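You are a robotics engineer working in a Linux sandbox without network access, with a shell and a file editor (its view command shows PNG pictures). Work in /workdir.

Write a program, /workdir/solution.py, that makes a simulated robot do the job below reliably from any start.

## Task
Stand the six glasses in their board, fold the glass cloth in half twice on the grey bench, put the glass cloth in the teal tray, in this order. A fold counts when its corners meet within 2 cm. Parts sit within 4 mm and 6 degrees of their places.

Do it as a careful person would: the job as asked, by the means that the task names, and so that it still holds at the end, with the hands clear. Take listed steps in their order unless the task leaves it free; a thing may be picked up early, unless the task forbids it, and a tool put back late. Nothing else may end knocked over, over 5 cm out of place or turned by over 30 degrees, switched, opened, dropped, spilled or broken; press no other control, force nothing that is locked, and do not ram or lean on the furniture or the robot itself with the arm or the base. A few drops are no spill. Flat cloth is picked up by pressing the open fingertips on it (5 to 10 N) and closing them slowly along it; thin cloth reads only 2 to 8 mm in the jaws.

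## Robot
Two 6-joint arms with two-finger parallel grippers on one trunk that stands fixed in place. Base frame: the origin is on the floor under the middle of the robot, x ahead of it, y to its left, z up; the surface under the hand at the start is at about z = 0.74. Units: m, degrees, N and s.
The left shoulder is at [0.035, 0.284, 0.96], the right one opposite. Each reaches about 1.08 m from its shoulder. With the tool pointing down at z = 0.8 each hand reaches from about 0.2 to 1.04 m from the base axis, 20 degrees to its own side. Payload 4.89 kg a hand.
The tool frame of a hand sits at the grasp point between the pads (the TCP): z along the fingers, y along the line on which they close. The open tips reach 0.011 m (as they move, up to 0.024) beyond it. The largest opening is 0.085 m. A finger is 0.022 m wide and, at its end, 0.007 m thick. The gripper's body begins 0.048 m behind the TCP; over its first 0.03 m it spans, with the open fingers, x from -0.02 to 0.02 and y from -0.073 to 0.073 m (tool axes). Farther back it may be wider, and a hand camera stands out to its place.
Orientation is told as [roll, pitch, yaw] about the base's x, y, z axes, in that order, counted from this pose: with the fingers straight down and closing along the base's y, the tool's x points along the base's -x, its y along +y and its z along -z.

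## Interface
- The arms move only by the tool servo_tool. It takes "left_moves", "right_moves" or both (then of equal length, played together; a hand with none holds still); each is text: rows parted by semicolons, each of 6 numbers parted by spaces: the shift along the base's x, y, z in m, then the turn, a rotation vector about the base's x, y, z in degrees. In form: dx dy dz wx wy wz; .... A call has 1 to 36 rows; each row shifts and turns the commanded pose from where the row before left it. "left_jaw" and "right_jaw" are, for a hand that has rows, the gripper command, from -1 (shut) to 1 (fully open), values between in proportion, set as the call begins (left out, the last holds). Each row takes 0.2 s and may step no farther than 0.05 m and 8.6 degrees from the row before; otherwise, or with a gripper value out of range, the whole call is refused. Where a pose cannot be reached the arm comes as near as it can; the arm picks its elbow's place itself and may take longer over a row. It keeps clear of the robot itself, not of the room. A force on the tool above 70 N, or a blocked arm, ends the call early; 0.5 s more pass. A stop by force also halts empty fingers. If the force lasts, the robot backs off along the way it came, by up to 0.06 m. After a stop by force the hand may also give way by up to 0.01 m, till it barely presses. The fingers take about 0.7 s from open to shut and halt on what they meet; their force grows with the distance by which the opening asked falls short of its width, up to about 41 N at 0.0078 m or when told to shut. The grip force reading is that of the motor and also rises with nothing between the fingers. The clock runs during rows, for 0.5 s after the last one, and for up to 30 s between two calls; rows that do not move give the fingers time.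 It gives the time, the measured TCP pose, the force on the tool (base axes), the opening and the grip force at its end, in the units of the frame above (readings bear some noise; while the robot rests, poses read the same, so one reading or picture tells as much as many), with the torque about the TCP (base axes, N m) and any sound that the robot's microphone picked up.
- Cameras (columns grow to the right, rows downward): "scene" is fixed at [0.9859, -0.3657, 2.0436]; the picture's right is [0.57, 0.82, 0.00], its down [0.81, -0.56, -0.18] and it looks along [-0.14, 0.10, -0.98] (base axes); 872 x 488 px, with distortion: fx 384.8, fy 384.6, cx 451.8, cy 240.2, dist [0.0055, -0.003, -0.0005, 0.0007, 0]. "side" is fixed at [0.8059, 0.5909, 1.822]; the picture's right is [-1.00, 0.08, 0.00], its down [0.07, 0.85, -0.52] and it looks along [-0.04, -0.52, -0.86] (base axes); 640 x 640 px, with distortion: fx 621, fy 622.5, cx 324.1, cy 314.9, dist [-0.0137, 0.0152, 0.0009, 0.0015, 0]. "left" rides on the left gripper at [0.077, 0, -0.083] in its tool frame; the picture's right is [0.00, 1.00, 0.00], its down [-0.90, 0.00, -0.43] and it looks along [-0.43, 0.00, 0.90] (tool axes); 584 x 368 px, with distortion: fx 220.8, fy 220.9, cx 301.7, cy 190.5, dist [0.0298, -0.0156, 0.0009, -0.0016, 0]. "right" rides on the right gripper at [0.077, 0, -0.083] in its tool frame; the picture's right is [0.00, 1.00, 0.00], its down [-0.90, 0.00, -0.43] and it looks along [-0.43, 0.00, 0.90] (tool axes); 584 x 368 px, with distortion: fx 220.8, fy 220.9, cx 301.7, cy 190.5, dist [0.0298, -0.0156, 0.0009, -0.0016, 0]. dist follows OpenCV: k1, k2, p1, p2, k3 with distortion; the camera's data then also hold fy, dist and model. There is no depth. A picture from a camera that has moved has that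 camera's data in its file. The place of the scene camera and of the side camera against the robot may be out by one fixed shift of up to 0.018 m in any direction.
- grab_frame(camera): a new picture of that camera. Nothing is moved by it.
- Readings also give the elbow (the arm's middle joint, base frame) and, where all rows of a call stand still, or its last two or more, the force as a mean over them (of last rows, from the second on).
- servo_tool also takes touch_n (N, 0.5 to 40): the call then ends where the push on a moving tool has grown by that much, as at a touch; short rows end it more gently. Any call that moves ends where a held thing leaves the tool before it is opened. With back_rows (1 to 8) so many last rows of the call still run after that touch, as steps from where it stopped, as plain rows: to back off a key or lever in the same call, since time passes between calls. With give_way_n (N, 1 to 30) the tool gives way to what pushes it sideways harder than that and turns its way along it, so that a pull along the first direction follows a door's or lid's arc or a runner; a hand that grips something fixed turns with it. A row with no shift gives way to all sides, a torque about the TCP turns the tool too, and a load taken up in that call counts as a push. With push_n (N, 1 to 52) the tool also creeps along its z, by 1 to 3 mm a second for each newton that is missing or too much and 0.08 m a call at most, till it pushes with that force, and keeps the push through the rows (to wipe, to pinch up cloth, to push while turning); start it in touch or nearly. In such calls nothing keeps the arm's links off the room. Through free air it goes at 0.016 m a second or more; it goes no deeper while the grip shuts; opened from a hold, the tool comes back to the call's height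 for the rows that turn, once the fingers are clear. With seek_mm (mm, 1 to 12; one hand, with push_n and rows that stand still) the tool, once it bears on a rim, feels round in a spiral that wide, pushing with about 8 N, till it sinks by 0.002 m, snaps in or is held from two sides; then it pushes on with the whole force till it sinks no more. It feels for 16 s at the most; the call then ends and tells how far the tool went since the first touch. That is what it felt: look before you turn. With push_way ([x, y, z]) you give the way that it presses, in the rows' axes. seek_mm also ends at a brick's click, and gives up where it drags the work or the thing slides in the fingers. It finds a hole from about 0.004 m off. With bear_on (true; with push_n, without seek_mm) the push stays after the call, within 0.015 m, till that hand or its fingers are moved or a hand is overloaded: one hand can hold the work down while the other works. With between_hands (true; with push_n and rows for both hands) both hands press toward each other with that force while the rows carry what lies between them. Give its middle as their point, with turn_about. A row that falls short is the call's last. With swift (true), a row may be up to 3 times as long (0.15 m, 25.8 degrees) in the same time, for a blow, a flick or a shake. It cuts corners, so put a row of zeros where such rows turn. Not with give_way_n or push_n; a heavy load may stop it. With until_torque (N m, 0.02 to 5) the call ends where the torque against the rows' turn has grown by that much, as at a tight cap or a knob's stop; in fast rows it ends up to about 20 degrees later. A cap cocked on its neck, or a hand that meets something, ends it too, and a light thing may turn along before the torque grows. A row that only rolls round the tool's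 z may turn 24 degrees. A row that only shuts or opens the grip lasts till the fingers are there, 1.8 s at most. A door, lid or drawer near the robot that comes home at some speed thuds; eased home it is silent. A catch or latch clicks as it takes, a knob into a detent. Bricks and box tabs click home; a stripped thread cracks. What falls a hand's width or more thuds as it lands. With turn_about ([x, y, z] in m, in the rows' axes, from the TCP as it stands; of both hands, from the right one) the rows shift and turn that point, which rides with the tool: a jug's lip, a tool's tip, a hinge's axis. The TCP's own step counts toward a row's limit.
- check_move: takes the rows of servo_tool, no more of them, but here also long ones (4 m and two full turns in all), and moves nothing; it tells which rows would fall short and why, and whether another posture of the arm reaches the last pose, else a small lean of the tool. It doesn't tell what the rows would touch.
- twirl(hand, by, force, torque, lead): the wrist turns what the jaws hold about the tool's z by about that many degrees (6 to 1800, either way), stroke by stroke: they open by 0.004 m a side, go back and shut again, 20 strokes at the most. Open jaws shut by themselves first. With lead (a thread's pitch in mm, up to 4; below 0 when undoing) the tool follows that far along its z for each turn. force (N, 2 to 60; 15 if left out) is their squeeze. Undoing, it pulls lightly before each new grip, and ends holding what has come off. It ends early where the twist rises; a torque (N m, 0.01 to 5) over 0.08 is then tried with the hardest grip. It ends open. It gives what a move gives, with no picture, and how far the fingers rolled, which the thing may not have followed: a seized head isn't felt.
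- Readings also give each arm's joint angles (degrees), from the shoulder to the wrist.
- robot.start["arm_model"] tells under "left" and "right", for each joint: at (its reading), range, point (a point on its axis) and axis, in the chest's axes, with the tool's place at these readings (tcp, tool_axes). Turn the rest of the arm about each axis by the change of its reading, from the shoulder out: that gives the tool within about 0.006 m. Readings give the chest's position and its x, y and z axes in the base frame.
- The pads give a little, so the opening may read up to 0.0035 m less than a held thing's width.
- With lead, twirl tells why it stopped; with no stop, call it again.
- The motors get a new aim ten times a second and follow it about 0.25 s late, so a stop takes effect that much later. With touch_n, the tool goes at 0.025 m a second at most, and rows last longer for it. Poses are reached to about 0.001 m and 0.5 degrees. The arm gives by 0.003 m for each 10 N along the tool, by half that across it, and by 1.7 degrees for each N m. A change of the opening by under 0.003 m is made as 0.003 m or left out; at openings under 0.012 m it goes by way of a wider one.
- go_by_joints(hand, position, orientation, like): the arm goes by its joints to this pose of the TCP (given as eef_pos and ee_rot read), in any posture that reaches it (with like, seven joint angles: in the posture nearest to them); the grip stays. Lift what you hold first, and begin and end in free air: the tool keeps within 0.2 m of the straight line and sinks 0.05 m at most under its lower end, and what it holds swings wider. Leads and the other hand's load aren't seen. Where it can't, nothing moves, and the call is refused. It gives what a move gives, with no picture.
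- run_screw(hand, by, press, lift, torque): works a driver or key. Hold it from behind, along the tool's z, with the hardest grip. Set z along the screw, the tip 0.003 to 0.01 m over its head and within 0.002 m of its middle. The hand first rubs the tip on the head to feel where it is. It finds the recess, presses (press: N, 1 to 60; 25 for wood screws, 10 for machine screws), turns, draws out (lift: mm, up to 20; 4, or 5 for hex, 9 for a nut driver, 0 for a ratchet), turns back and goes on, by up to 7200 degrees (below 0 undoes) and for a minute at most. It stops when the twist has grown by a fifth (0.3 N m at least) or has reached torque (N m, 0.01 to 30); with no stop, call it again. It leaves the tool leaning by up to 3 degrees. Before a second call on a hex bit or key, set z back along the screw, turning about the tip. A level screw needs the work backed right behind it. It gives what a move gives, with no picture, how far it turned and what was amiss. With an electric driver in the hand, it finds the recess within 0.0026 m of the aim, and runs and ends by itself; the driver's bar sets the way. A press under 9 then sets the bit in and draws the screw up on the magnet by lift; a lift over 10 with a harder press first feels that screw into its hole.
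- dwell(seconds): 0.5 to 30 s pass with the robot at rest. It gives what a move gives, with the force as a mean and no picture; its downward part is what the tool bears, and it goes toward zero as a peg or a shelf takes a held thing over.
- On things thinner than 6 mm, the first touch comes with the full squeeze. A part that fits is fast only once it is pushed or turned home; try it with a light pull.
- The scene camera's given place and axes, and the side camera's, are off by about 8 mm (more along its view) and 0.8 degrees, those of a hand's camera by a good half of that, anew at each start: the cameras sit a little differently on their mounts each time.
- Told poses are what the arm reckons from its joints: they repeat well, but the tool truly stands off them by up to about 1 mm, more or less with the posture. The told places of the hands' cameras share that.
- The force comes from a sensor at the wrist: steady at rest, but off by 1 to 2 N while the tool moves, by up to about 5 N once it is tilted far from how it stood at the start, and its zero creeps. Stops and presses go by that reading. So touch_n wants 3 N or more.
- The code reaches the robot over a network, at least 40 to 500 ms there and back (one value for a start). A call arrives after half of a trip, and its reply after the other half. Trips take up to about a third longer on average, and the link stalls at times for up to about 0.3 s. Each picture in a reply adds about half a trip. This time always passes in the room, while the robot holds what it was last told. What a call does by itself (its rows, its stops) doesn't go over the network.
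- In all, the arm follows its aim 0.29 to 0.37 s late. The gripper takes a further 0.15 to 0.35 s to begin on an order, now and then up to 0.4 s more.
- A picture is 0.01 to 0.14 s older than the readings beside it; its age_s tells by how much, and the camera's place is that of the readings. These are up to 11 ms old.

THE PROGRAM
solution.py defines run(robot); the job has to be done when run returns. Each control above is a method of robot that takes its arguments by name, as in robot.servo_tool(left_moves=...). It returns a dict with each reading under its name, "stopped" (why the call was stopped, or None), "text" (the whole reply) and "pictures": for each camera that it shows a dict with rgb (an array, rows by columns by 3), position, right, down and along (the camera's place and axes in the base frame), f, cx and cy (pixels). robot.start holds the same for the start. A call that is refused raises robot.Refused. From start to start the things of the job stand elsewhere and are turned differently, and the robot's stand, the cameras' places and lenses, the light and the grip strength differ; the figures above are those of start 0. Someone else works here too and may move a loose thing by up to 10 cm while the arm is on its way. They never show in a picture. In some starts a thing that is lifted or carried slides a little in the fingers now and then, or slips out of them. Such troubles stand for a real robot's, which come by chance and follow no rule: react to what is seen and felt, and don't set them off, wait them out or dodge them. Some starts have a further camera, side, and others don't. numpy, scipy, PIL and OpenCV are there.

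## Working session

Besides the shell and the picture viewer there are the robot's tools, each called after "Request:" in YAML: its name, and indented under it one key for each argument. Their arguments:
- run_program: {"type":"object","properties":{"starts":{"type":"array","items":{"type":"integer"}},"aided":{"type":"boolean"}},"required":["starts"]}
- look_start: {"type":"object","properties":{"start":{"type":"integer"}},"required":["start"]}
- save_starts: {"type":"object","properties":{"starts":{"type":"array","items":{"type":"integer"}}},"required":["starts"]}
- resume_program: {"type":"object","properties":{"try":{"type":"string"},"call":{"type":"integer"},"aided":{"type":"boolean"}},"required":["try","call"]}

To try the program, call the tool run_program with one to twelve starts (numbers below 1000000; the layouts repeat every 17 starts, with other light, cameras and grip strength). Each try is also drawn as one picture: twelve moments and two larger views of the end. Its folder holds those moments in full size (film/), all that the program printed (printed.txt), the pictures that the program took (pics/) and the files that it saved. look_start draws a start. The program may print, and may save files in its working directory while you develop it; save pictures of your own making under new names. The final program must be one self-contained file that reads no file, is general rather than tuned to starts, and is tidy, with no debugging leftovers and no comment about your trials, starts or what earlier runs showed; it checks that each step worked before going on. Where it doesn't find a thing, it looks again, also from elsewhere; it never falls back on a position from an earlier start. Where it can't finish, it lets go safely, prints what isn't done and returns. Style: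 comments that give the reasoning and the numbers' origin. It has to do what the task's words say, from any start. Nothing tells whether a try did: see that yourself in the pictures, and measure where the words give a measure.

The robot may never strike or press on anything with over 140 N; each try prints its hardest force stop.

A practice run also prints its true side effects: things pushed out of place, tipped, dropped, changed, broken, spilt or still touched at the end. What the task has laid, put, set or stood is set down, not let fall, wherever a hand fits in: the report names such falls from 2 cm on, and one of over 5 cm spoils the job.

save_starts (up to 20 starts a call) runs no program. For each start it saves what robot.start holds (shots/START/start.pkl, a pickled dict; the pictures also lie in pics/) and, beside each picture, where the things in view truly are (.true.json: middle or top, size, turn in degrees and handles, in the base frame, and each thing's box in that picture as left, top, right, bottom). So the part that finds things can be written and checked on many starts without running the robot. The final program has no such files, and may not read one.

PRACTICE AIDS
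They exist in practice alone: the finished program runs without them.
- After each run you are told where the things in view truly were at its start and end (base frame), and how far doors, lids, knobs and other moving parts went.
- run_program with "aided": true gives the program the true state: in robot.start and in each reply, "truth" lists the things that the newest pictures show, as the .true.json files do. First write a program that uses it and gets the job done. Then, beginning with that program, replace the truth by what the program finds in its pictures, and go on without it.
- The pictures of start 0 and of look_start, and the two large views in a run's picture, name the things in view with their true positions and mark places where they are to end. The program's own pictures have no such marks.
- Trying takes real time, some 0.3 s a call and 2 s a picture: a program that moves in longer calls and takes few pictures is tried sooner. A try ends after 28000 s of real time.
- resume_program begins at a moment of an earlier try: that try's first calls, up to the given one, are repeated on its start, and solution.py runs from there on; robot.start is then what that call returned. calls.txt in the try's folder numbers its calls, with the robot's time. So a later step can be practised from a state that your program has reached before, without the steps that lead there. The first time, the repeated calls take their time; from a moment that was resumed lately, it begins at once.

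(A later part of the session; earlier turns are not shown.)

Request:
run_program:
  starts: [75,76,77,78,79,80,81,82,83,84,85,87]
  aided: true

```text
start 75: the program ran to its end; ended at 601 s after 322 calls; force stops 0; side effects: none; picture: runs/053_start75/film.png
truly, at the start (base frame, m): tasting board middle [0.876, 0.242, 0.75], turned 19.0 degrees; tasting glass middle [0.677, 0.318, 0.77], turned -43.0 degrees; tasting glass middle [0.755, 0.432, 0.77], turned -142.0 degrees; tasting glass middle [0.616, 0.231, 0.77], turned 120.0 degrees; tasting glass middle [0.513, 0.418, 0.77], turned -33.0 degrees; tasting glass middle [0.603, 0.341, 0.77], turned -2.0 degrees; tasting glass middle [0.559, 0.116, 0.77], turned 153.0 degrees; glass cloth middle [0.673, -0.078, 0.76], its own corners [[0.639, 0.025, 0.749], [0.738, -0.01, 0.742], [0.674, -0.071, 0.792], [0.599, -0.199, 0.741]], 25% lying open; grey bench top [0.78, 0.0, 0.74], turned -90.0 degrees; linen tray top [0.757, -0.401, 0.744], turned -101.0 degrees; teal tray middle [0.757, -0.401, 0.752], turned -101.0 degrees
truly, at the end (base frame, m): tasting board middle [0.876, 0.243, 0.75], turned 19.0 degrees; tasting glass middle [0.926, 0.294, 0.776], turned -43.0 degrees; tasting glass middle [0.947, 0.233, 0.776], turned -142.0 degrees; tasting glass middle [0.885, 0.213, 0.776], turned 117.0 degrees; tasting glass middle [0.805, 0.252, 0.776], turned -34.0 degrees; tasting glass middle [0.866, 0.272, 0.776], turned -2.0 degrees; tasting glass middle [0.826, 0.192, 0.776], turned 153.0 degrees; glass cloth middle [0.749, -0.399, 0.747], its own corners [[0.634, -0.446, 0.745], [0.631, -0.44, 0.746], [0.63, -0.442, 0.747], [0.63, -0.441, 0.752]], 26% lying open;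 grey bench top [0.78, 0.0, 0.74], turned -90.0 degrees; linen tray top [0.757, -0.401, 0.744], turned -101.0 degrees
done 322 601.4

start 76: the program ran to its end; ended at 1224 s after 568 calls; force stops 0; side effects: none; picture: runs/053_start76/film.png
truly, at the start (base frame, m): tasting board middle [1.088, 0.204, 0.75], turned 81.0 degrees; tasting glass middle [0.725, 0.057, 0.77], turned 22.0 degrees; tasting glass middle [0.771, 0.211, 0.77], turned -41.0 degrees; tasting glass middle [0.94, 0.311, 0.77], turned -54.0 degrees; tasting glass middle [0.709, 0.341, 0.77], turned 93.0 degrees; tasting glass middle [0.847, 0.316, 0.77], turned -154.0 degrees; tasting glass middle [0.667, 0.15, 0.77], turned 0.0 degrees; glass cloth middle [0.778, -0.061, 0.76], its own corners [[0.795, 0.048, 0.744], [0.844, -0.031, 0.741], [0.831, -0.075, 0.784], [0.607, -0.096, 0.741]], 26% lying open; grey bench top [0.93, -0.05, 0.74], turned -90.0 degrees; linen tray top [0.819, -0.345, 0.744], turned -91.0 degrees; teal tray middle [0.819, -0.345, 0.752], turned -91.0 degrees
truly, at the end (base frame, m): tasting board middle [1.058, 0.209, 0.75], turned 81.0 degrees; tasting glass middle [1.09, 0.204, 0.776], turned 36.0 degrees; tasting glass middle [1.1, 0.266, 0.776], turned 55.0 degrees; tasting glass middle [1.038, 0.277, 0.776], turned 171.0 degrees; tasting glass middle [1.027, 0.214, 0.776], turned 92.0 degrees; tasting glass middle [1.081, 0.139, 0.776], turned -154.0 degrees; tasting glass middle [1.017, 0.15, 0.776], turned -1.0 degrees; glass cloth middle [0.821, 0.101, 0.746], its own corners [[0.851, 0.36, 0.746], [0.768, 0.247, 0.741], [0.869, -0.155, 0.741], [0.655, 0.013, 0.741]], 45% lying open; grey bench top [0.93, -0.05, 0.74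], turned -90.0 degrees; linen tray top [0.819, -0.345, 0.744], turned -91.0 degrees
!mishap the crease was missed
!mishap the crease was missed
!mishap there is no room to take the crease
!mishap there is no room to take the crease
!mishap there is no room to take the crease
!mishap stopped in row 19 (left hand): the held thing left the tool;
Stopped: out of dev time
Not done: fold the cloth twice and lay it in the tray; see that the glasses still stand in the board
done 568 1223.5

start 77: the program ran to its end; ended at 1063 s after 538 calls; force stops 0; side effects: none; picture: runs/053_start77/film.png
truly, at the start (base frame, m): tasting board middle [0.954, 0.17, 0.75], turned -10.0 degrees; tasting glass middle [0.629, -0.028, 0.77], turned -60.0 degrees; tasting glass middle [0.565, 0.27, 0.77], turned -62.0 degrees; tasting glass middle [0.796, 0.238, 0.77], turned -148.0 degrees; tasting glass middle [0.644, 0.319, 0.77], turned 99.0 degrees; tasting glass middle [0.625, 0.056, 0.77], turned -147.0 degrees; tasting glass middle [0.765, 0.095, 0.77], turned 74.0 degrees; glass cloth middle [0.71, -0.12, 0.759], its own corners [[0.714, -0.016, 0.759], [0.785, -0.084, 0.742], [0.727, -0.116, 0.787], [0.61, -0.21, 0.741]], 26% lying open; grey bench top [0.83, -0.15, 0.74], turned -90.0 degrees; linen tray top [0.798, -0.503, 0.744], turned -67.0 degrees
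truly, at the end (base frame, m): tasting board middle [0.954, 0.17, 0.75], turned -10.0 degrees; tasting glass middle [0.887, 0.148, 0.776], turned -60.0 degrees; tasting glass middle [0.898, 0.211, 0.776], turned -66.0 degrees; tasting glass middle [1.013, 0.127, 0.776], turned -147.0 degrees; tasting glass middle [0.96, 0.201, 0.776], turned 99.0 degrees; tasting glass middle [0.95, 0.138, 0.776], turned -143.0 degrees; tasting glass middle [1.023, 0.191, 0.776], turned 74.0 degrees; glass cloth middle [0.913, -0.276, 0.756], its own corners [[0.861, -0.318, 0.756], [0.882, -0.317, 0.761], [0.861, -0.328, 0.784], [0.926, -0.375, 0.746]], 19% lying open; grey bench top [0.83, -0.15, 0.74], turned -90.0 degrees; linen tray top [0.798, -0.503, 0.744], turned -67.0 degrees
Stopped: out of dev time
Not done: fold the cloth twice and lay it in the tray; see that the glasses still stand in the board
done 538 1063.3

start 78: the program ran to its end; ended at 909 s after 458 calls; force stops 0; side effects: none; picture: runs/053_start78/film.png
truly, at the start (base frame, m): tasting board middle [0.841, 0.12, 0.75], turned -93.0 degrees; tasting glass middle [0.48, 0.275, 0.77], turned -144.0 degrees; tasting glass middle [0.577, -0.047, 0.77], turned -52.0 degrees; tasting glass middle [0.57, 0.278, 0.77], turned 70.0 degrees; tasting glass middle [0.692, 0.268, 0.77], turned -98.0 degrees; tasting glass middle [0.517, 0.067, 0.77], turned -159.0 degrees; tasting glass middle [0.667, 0.094, 0.77], turned -168.0 degrees; glass cloth middle [0.625, -0.151, 0.76], its own corners [[0.619, -0.05, 0.751], [0.695, -0.106, 0.742], [0.664, -0.147, 0.794], [0.468, -0.236, 0.741]], 26% lying open; grey bench top [0.78, -0.15, 0.74], turned -90.0 degrees; linen tray top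 [0.643, -0.548, 0.744], turned -81.0 degrees; teal tray middle [0.643, -0.548, 0.752], turned -81.0 degrees
truly, at the end (base frame, m): tasting board middle [0.842, 0.12, 0.75], turned -93.0 degrees; tasting glass middle [0.813, 0.185, 0.776], turned -144.0 degrees; tasting glass middle [0.808, 0.058, 0.776], turned -52.0 degrees; tasting glass middle [0.877, 0.184, 0.776], turned 70.0 degrees; tasting glass middle [0.874, 0.119, 0.776], turned -97.0 degrees; tasting glass middle [0.81, 0.121, 0.776], turned -159.0 degrees; tasting glass middle [0.871, 0.055, 0.776], turned -169.0 degrees; glass cloth middle [0.64, -0.552, 0.748], its own corners [[0.548, -0.632, 0.745], [0.541, -0.626, 0.748], [0.545, -0.64, 0.746], [0.561, -0.639, 0.746]], 26% lying open; grey bench top [0.78, -0.15, 0.74], turned -90.0 degrees; linen tray top [0.643, -0.548, 0.744], turned -81.0 degrees; teal tray middle [0.643, -0.548, 0.752], turned -81.0 degrees
done 458 908.6

start 79: the program ran to its end; ended at 646 s after 317 calls; force stops 0; side effects: none; picture: runs/053_start79/film.png
truly, at the start (base frame, m): tasting board middle [0.918, 0.196, 0.75], turned 166.0 degrees; tasting glass middle [0.876, 0.495, 0.77], turned 108.0 degrees; tasting glass middle [0.693, 0.308, 0.77], turned -154.0 degrees; tasting glass middle [0.68, 0.193, 0.77], turned 78.0 degrees; tasting glass middle [0.696, 0.404, 0.77], turned 50.0 degrees; tasting glass middle [0.615, 0.529, 0.77], turned -95.0 degrees; tasting glass middle [0.917, 0.394, 0.77], turned -169.0 degrees; glass cloth middle [0.772, -0.035, 0.761], its own corners [[0.76, 0.072, 0.75], [0.822, 0.009, 0.741], [0.804, -0.022, 0.783], [0.684, -0.133, 0.741]], 24% lying open; grey bench top [0.88, 0.0, 0.74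], turned -90.0 degrees; linen tray top [0.749, -0.398, 0.744], turned -99.0 degrees; teal tray middle [0.749, -0.398, 0.752], turned -99.0 degrees
truly, at the end (base frame, m): tasting board middle [0.918, 0.196, 0.75], turned 166.0 degrees; tasting glass middle [0.987, 0.212, 0.776], turned 108.0 degrees; tasting glass middle [0.926, 0.227, 0.776], turned -153.0 degrees; tasting glass middle [0.911, 0.166, 0.776], turned 79.0 degrees; tasting glass middle [0.848, 0.18, 0.776], turned 51.0 degrees; tasting glass middle [0.864, 0.243, 0.776], turned -96.0 degrees; tasting glass middle [0.973, 0.149, 0.776], turned -169.0 degrees; glass cloth middle [0.742, -0.388, 0.748], its own corners [[0.626, -0.435, 0.745], [0.624, -0.425, 0.746], [0.621, -0.429, 0.753], [0.624, -0.43, 0.756]], 26% lying open; grey bench top [0.88, 0.0, 0.74], turned -90.0 degrees; linen tray top [0.749, -0.398, 0.744], turned -99.0 degrees
done 317 645.9

start 80: the program ran to its end; ended at 1072 s after 486 calls; force stops 0; side effects: none; picture: runs/053_start80/film.png
truly, at the start (base frame, m): tasting board middle [0.809, 0.263, 0.75], turned -27.0 degrees; tasting glass middle [0.522, 0.305, 0.77], turned 127.0 degrees; tasting glass middle [0.651, 0.163, 0.77], turned -5.0 degrees; tasting glass middle [0.59, -0.035, 0.77], turned -42.0 degrees; tasting glass middle [0.559, 0.206, 0.77], turned 0.0 degrees; tasting glass middle [0.699, -0.005, 0.77], turned 46.0 degrees; tasting glass middle [0.606, 0.283, 0.77], turned -37.0 degrees; glass cloth middle [0.647, -0.143, 0.761], its own corners [[0.637, -0.041, 0.75], [0.723, -0.073, 0.742], [0.672, -0.156, 0.782], [0.527, -0.256, 0.744]], 27% lying open; grey bench top [0.78, -0.15, 0.74], turned -90.0 degrees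; linen tray top [0.743, -0.516, 0.744], turned -69.0 degrees
truly, at the end (base frame, m): tasting board middle [0.809, 0.263, 0.75], turned -27.0 degrees; tasting glass middle [0.765, 0.32, 0.776], turned 127.0 degrees; tasting glass middle [0.88, 0.263, 0.776], turned -5.0 degrees; tasting glass middle [0.737, 0.264, 0.776], turned -27.0 degrees; tasting glass middle [0.795, 0.235, 0.776], turned 0.0 degrees; tasting glass middle [0.851, 0.206, 0.776], turned 46.0 degrees; tasting glass middle [0.823, 0.291, 0.776], turned -37.0 degrees; glass cloth middle [0.82, -0.309, 0.754], its own corners [[0.777, -0.368, 0.779], [0.675, -0.268, 0.741], [0.696, -0.276, 0.747], [0.868, -0.348, 0.751]], 28% lying open; grey bench top [0.78, -0.15, 0.74], turned -90.0 degrees; linen tray top [0.743, -0.516, 0.744], turned -69.0 degrees
Stopped: out of dev time
Not done: fold the cloth twice and lay it in the tray; see that the glasses still stand in the board
done 486 1071.7

start 81: the program ran to its end; ended at 977 s after 457 calls; force stops 0; side effects: none; picture: runs/053_start81/film.png
truly, at the start (base frame, m): tasting board middle [0.737, 0.31, 0.75], turned -180.0 degrees; tasting glass middle [0.53, 0.127, 0.77], turned 22.0 degrees; tasting glass middle [0.524, 0.303, 0.77], turned 49.0 degrees; tasting glass middle [0.538, 0.222, 0.77], turned -60.0 degrees; tasting glass middle [0.586, 0.404, 0.77], turned -4.0 degrees; tasting glass middle [0.487, 0.446, 0.77], turned 46.0 degrees; tasting glass middle [0.633, 0.189, 0.77], turned 57.0 degrees; glass cloth middle [0.656, 0.014, 0.76], its own corners [[0.661, 0.115, 0.752], [0.726, 0.056, 0.742], [0.669, 0.001, 0.787], [0.541, -0.053, 0.743]], 26% lying open; grey bench top [0.78,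 0.0, 0.74], turned -90.0 degrees; linen tray top [0.773, -0.403, 0.744], turned -102.0 degrees
truly, at the end (base frame, m): tasting board middle [0.737, 0.31, 0.75], turned -180.0 degrees; tasting glass middle [0.674, 0.278, 0.776], turned 22.0 degrees; tasting glass middle [0.737, 0.343, 0.776], turned 48.0 degrees; tasting glass middle [0.738, 0.279, 0.776], turned -59.0 degrees; tasting glass middle [0.8, 0.342, 0.776], turned -4.0 degrees; tasting glass middle [0.673, 0.342, 0.776], turned 46.0 degrees; tasting glass middle [0.801, 0.279, 0.776], turned 57.0 degrees; glass cloth middle [0.631, -0.002, 0.742], its own corners [[0.489, 0.203, 0.748], [0.713, 0.198, 0.745], [0.732, -0.215, 0.75], [0.496, -0.224, 0.741]], 88% lying open; grey bench top [0.78, 0.0, 0.74], turned -90.0 degrees; linen tray top [0.773, -0.403, 0.744], turned -102.0 degrees
Stopped: out of dev time
Not done: fold the cloth twice and lay it in the tray; see that the glasses still stand in the board
done 457 977.2

start 82: the program ran to its end; ended at 1009 s after 490 calls; force stops 0; side effects: none; picture: runs/053_start82/film.png
truly, at the start (base frame, m): tasting board middle [0.876, 0.121, 0.75], turned -65.0 degrees; tasting glass middle [0.539, 0.299, 0.77], turned 95.0 degrees; tasting glass middle [0.644, 0.114, 0.77], turned -9.0 degrees; tasting glass middle [0.553, 0.135, 0.77], turned -4.0 degrees; tasting glass middle [0.574, 0.4, 0.77], turned 80.0 degrees; tasting glass middle [0.672, 0.49, 0.77], turned -162.0 degrees; tasting glass middle [0.715, 0.344, 0.77], turned -92.0 degrees; glass cloth middle [0.735, -0.101, 0.76], its own corners [[0.751, 0.002, 0.75], [0.813, -0.078, 0.742], [0.763, -0.105, 0.784], [0.615, -0.157, 0.741]], 25% lying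 open; grey bench top [0.83, -0.05, 0.74], turned -90.0 degrees; linen tray top [0.805, -0.474, 0.744], turned -93.0 degrees; teal tray middle [0.805, -0.474, 0.752], turned -93.0 degrees
truly, at the end (base frame, m): tasting board middle [0.876, 0.121, 0.75], turned -65.0 degrees; tasting glass middle [0.846, 0.107, 0.776], turned 95.0 degrees; tasting glass middle [0.933, 0.077, 0.776], turned -6.0 degrees; tasting glass middle [0.873, 0.05, 0.776], turned -1.0 degrees; tasting glass middle [0.821, 0.165, 0.776], turned 80.0 degrees; tasting glass middle [0.879, 0.191, 0.776], turned -161.0 degrees; tasting glass middle [0.905, 0.135, 0.776], turned -95.0 degrees; glass cloth middle [0.67, -0.133, 0.742], its own corners [[0.529, -0.352, 0.747], [0.799, -0.318, 0.768], [0.798, 0.085, 0.754], [0.545, 0.078, 0.741]], 90% lying open; grey bench top [0.83, -0.05, 0.74], turned -90.0 degrees; linen tray top [0.805, -0.474, 0.744], turned -93.0 degrees
Stopped: out of dev time
Not done: fold the cloth twice and lay it in the tray; see that the glasses still stand in the board
done 490 1008.5

start 83: the program ran to its end; ended at 1108 s after 534 calls; force stops 0; side effects: none; picture: runs/053_start83/film.png
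truly, at the start (base frame, m): tasting board middle [1.043, 0.325, 0.75], turned -11.0 degrees; tasting glass middle [0.814, 0.331, 0.77], turned -97.0 degrees; tasting glass middle [0.658, 0.196, 0.77], turned 71.0 degrees; tasting glass middle [0.811, 0.542, 0.77], turned -35.0 degrees; tasting glass middle [0.723, 0.519, 0.77], turned 46.0 degrees; tasting glass middle [0.86, 0.452, 0.77], turned -24.0 degrees; tasting glass middle [0.705, 0.29, 0.77], turned -51.0 degrees; glass cloth middle [0.78, -0.032, 0.76], its own corners [[0.812, 0.062, 0.747], [0.846, -0.014, 0.741], [0.829, -0.044, 0.756], [0.61, -0.091, 0.741]], 27% lying open; grey bench top [0.93, 0.05, 0.74], turned -90.0 degrees; linen tray top [0.838, -0.274, 0.744], turned -97.0 degrees
truly, at the end (base frame, m): tasting board middle [1.043, 0.325, 0.75], turned -11.0 degrees; tasting glass middle [1.101, 0.282, 0.776], turned -95.0 degrees; tasting glass middle [0.976, 0.306, 0.776], turned 71.0 degrees; tasting glass middle [1.05, 0.357, 0.776], turned -36.0 degrees; tasting glass middle [0.987, 0.368, 0.776], turned 46.0 degrees; tasting glass middle [1.114, 0.344, 0.776], turned -24.0 degrees; tasting glass middle [1.038, 0.293, 0.776], turned -51.0 degrees; glass cloth middle [0.799, 0.155, 0.744], its own corners [[0.851, -0.102, 0.743], [0.653, 0.044, 0.741], [0.838, 0.413, 0.741], [0.656, 0.272, 0.743]], 56% lying open; grey bench top [0.93, 0.05, 0.74], turned -90.0 degrees; linen tray top [0.838, -0.274, 0.744], turned -97.0 degrees
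!mishap there is no room to take the crease
!mishap there is no room to take the crease
!mishap there is no room to take the crease
!mishap the hands do not hold the corners that they should
Stopped: out of dev time
Not done: fold the cloth twice and lay it in the tray; see that the glasses still stand in the board
done 534 1108.2

start 84: the program ran to its end; ended at 984 s after 487 calls; force stops 0; side effects: none; picture: runs/053_start84/film.png
truly, at the start (base frame, m): tasting board middle [0.9, 0.047, 0.75], turned 78.0 degrees; tasting glass middle [0.579, 0.269, 0.77], turned 174.0 degrees; tasting glass middle [0.638, 0.183, 0.77], turned 113.0 degrees; tasting glass middle [0.689, 0.097, 0.77], turned -173.0 degrees; tasting glass middle [0.887, 0.327, 0.77], turned 121.0 degrees; tasting glass middle [0.767, 0.125, 0.77], turned 70.0 degrees; tasting glass middle [0.651, -0.058, 0.77], turned 99.0 degrees; glass cloth middle [0.686, -0.209, 0.762], its own corners [[0.662, -0.109, 0.753], [0.755, -0.137, 0.742], [0.72, -0.196, 0.793], [0.595, -0.318, 0.741]], 25% lying open; grey bench top [0.88, -0.15, 0.74], turned -90.0 degrees; linen tray top [0.724, -0.484, 0.744], turned -90.0 degrees; teal tray middle [0.724, -0.484, 0.752], turned -90.0 degrees
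truly, at the end (base frame, m): tasting board middle [0.9, 0.047, 0.75], turned 78.0 degrees; tasting glass middle [0.884, 0.116, 0.776], turned 174.0 degrees; tasting glass middle [0.869, 0.053, 0.776], turned 113.0 degrees; tasting glass middle [0.932, 0.041, 0.776], turned -173.0 degrees; tasting glass middle [0.946, 0.103, 0.776], turned 121.0 degrees; tasting glass middle [0.918, -0.022, 0.776], turned 71.0 degrees; tasting glass middle [0.857, -0.009, 0.776], turned 99.0 degrees; glass cloth middle [0.69, -0.04, 0.742], its own corners [[0.555, -0.26, 0.741], [0.839, -0.234, 0.755], [0.818, 0.173, 0.742], [0.557, 0.171, 0.747]], 91% lying open; grey bench top [0.88, -0.15, 0.74], turned -90.0 degrees; linen tray top [0.724, -0.484, 0.744], turned -90.0 degrees; teal tray middle [0.724, -0.484, 0.752], turned -90.0 degrees
!mishap the hands do not hold the corners that they should
Stopped: out of dev time
Not done: fold the cloth twice and lay it in the tray; see that the glasses still stand in the board
done 487 983.9

start 85: the program ran to its end; ended at 1009 s after 443 calls; force stops 0; side effects: none; picture: runs/053_start85/film.png
truly, at the start (base frame, m): tasting board middle [0.894, 0.167, 0.75], turned -154.0 degrees; tasting glass middle [0.617, -0.039, 0.77], turned -131.0 degrees; tasting glass middle [0.7, 0.235, 0.77], turned 172.0 degrees; tasting glass middle [0.541, 0.29, 0.77], turned -137.0 degrees; tasting glass middle [0.581, 0.105, 0.77], turned -35.0 degrees; tasting glass middle [0.691, 0.316, 0.77], turned -8.0 degrees; tasting glass middle [0.746, -0.007, 0.77], turned -59.0 degrees; glass cloth middle [0.657, -0.157, 0.761], its own corners [[0.655, -0.058, 0.755], [0.741, -0.105, 0.742], [0.697, -0.145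, 0.794], [0.507, -0.246, 0.744]], 26% lying open; grey bench top [0.83, -0.15, 0.74], turned -90.0 degrees; linen tray top [0.722, -0.43, 0.744], turned -93.0 degrees; teal tray middle [0.722, -0.43, 0.752], turned -93.0 degrees
truly, at the end (base frame, m): tasting board middle [0.894, 0.167, 0.75], turned -154.0 degrees; tasting glass middle [0.85, 0.111, 0.776], turned -132.0 degrees; tasting glass middle [0.965, 0.166, 0.776], turned 172.0 degrees; tasting glass middle [0.823, 0.167, 0.776], turned -137.0 degrees; tasting glass middle [0.879, 0.195, 0.776], turned -34.0 degrees; tasting glass middle [0.937, 0.223, 0.776], turned -7.0 degrees; tasting glass middle [0.908, 0.138, 0.776], turned -59.0 degrees; glass cloth middle [0.656, 0.054, 0.741], its own corners [[0.514, 0.272, 0.741], [0.747, 0.267, 0.75], [0.753, -0.163, 0.753], [0.518, -0.159, 0.741]], 90% lying open; grey bench top [0.83, -0.15, 0.74], turned -90.0 degrees; linen tray top [0.722, -0.43, 0.744], turned -93.0 degrees; teal tray middle [0.722, -0.43, 0.752], turned -93.0 degrees
Stopped: out of dev time
Not done: fold the cloth twice and lay it in the tray; see that the glasses still stand in the board
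done 443 1009.3

start 87: the program ran to its end; ended at 590 s after 280 calls; force stops 0; side effects: none; picture: runs/053_start87/film.png
truly, at the start (base frame, m): tasting board middle [0.833, 0.342, 0.75], turned 158.0 degrees; tasting glass middle [0.592, 0.563, 0.77], turned 136.0 degrees; tasting glass middle [0.509, 0.332, 0.77], turned -74.0 degrees; tasting glass middle [0.515, 0.234, 0.77], turned -79.0 degrees; tasting glass middle [0.587, 0.458, 0.77], turned -24.0 degrees; tasting glass middle [0.5, 0.462, 0.77], turned 110.0 degrees; tasting glass middle [0.715, 0.195, 0.77], turned 75.0 degrees; glass cloth middle [0.621, 0.023, 0.762], its own corners [[0.606, 0.121, 0.758], [0.689, 0.069, 0.742], [0.659, 0.037, 0.802], [0.529, -0.084, 0.741]], 24% lying open; grey bench top [0.78, 0.05, 0.74], turned -90.0 degrees; linen tray top [0.714, -0.316, 0.744], turned -113.0 degrees
truly, at the end (base frame, m): tasting board middle [0.833, 0.342, 0.75], turned 158.0 degrees; tasting glass middle [0.846, 0.371, 0.776], turned 136.0 degrees; tasting glass middle [0.821, 0.312, 0.776], turned -74.0 degrees; tasting glass middle [0.762, 0.337, 0.776], turned -79.0 degrees; tasting glass middle [0.88, 0.288, 0.776], turned -23.0 degrees; tasting glass middle [0.787, 0.395, 0.776], turned 111.0 degrees; tasting glass middle [0.905, 0.347, 0.776], turned 75.0 degrees; glass cloth middle [0.614, -0.008, 0.757], its own corners [[0.584, 0.041, 0.741], [0.548, 0.074, 0.769], [0.502, -0.021, 0.747], [0.64, 0.002, 0.741]], 22% lying open; grey bench top [0.78, 0.05, 0.74], turned -90.0 degrees; linen tray top [0.714, -0.316, 0.744], turned -113.0 degrees; teal tray middle [0.714, -0.316, 0.752], turned -113.0 degrees
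reach [0.61 0.18 0.74]
!mishap the left hand does not reach [0.61 0.18 0.74]
!mishap the left hand does not reach [0.61 0.18 0.74]
!mishap the left hand does not reach [0.61 0.18 0.74]
!mishap the left hand does not reach [0.61 0.18 0.74]
!mishap the left hand does not reach [0.61 0.18 0.74]
!mishap the left hand does not reach [0.61 0.18 0.74]
!mishap the left hand does not reach [0.61 0.18 0.74]
!mishap the left hand does not reach [0.61 0.18 0.74]
!mishap the left hand does not reach [0.61 0.18 0.74]
!mishap the left hand does not reach [0.61 0.18 0.74]
!mishap the left hand does not reach [0.61 0.18 0.74]
!mishap the left hand does not reach [0.61 0.18 0.74]
!mishap the left hand does not reach [0.61 0.18 0.74]
!mishap the left hand does not reach [0.61 0.18 0.74]
!mishap the left hand does not reach [0.61 0.18 0.74]
!mishap the left hand does not reach [0.61 0.18 0.74]
!mishap the left hand does not reach [0.61 0.18 0.74]
!mishap the left hand does not reach [0.61 0.18 0.74]
!mishap the left hand does not reach [0.61 0.18 0.74]
!mishap the left hand does not reach [0.61 0.18 0.74]
!mishap the left hand does not reach [0.61 0.18 0.74]
!mishap the left hand does not reach [0.61 0.18 0.74]
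!mishap the left hand does not reach [0.61 0.18 0.74]
!mishap the left hand does not reach [0.61 0.18 0.74]
!mishap the left hand does not reach [0.61 0.18 0.74]
!mishap the left hand does not reach [0.61 0.18 0.74]
!mishap the left hand does not reach [0.61 0.18 0.74]
!mishap the left hand does not reach [0.61 0.18 0.74]
!mishap the left hand does not reach [0.61 0.18 0.74]
!mishap the left hand does not reach [0.61 0.18 0.74]
!mishap the left hand does not reach [0.61 0.18 0.74]
!mishap the left hand does not reach [0.61 0.18 0.74]
!mishap the left hand does not reach [0.61 0.18 0.74]
!mishap the left hand does not reach [0.61 0.18 0.74]
!mishap the left hand does not reach [0.61 0.18 0.74]
!mishap the left hand does not reach [0.61 0.18 0.74]
!mishap the left hand does not reach [0.61 0.18 0.74]
!mishap the left hand does not reach [0.61 0.18 0.74]
!mishap the left hand does not reach [0.61 0.18 0.74]
!mishap the left hand does not reach [0.61 0.18 0.74]
!mishap the left hand does not reach [0.61 0.18 0.74]
!mishap the left hand does not reach [0.61 0.18 0.74]
!mishap the left hand does not reach [0.61 0.18 0.74]
Stopped: the cloth could not be folded
Not done: fold the cloth twice and lay it in the tray; see that the glasses still stand in the board
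done 280 589.7
```

```bash
cd /workdir; ls; wc -l src/*.py; ls runs | tail -14; cat dev/cl.sh
```

```text
__pycache__
dev
log.txt
looks.jsonl
old
pics
runs
shots
solution.py
src
start0
  286 src/10_core.py
  248 src/20_cam.py
  206 src/30_bench.py
  412 src/40_glasses.py
  150 src/50_sheet.py
  529 src/60_cloth.py
   26 src/90_run.py
 1857 total
051_start74
052_start0
053_start75
053_start76
053_start77
053_start78
053_start79
053_start80
053_start81
053_start82
053_start83
053_start84
053_start85
053_start87
#!/bin/bash
# compact cloth log
for d in "$@"; do echo "== $d"; f=$(ls -d /workdir/runs/$d | head -1)/log.txt; (grep -q GLASSES $f && sed -n '/GLASSES/,$p' $f || cat $f) | grep -vE "${X:-GLASSES|done|TROUBLE}" | awk '/span/{l=$0;next} {if(l){print l;l=""} print}' | python3 -c "
import sys,re
for l in sys.stdin:
    l=re.sub(r' real=\d+','',l.rstrip()); l=re.sub(r'(?<![\d.])(-?[01]\.\d+)(?![\d.]* ?(N|mm|cm2|come))',lambda m:'%d'%round(1000*float(m.group(1))),l) if not re.search('pull|err|moved|flaps',l) else l
    l=re.sub(r'(\d\.\d)\d{4,}',r'\1',l); l=re.sub(r'\s+',' ',l).replace(', ',',').replace('[ ','[')
    print(l[:${W:-150}])"; done
```

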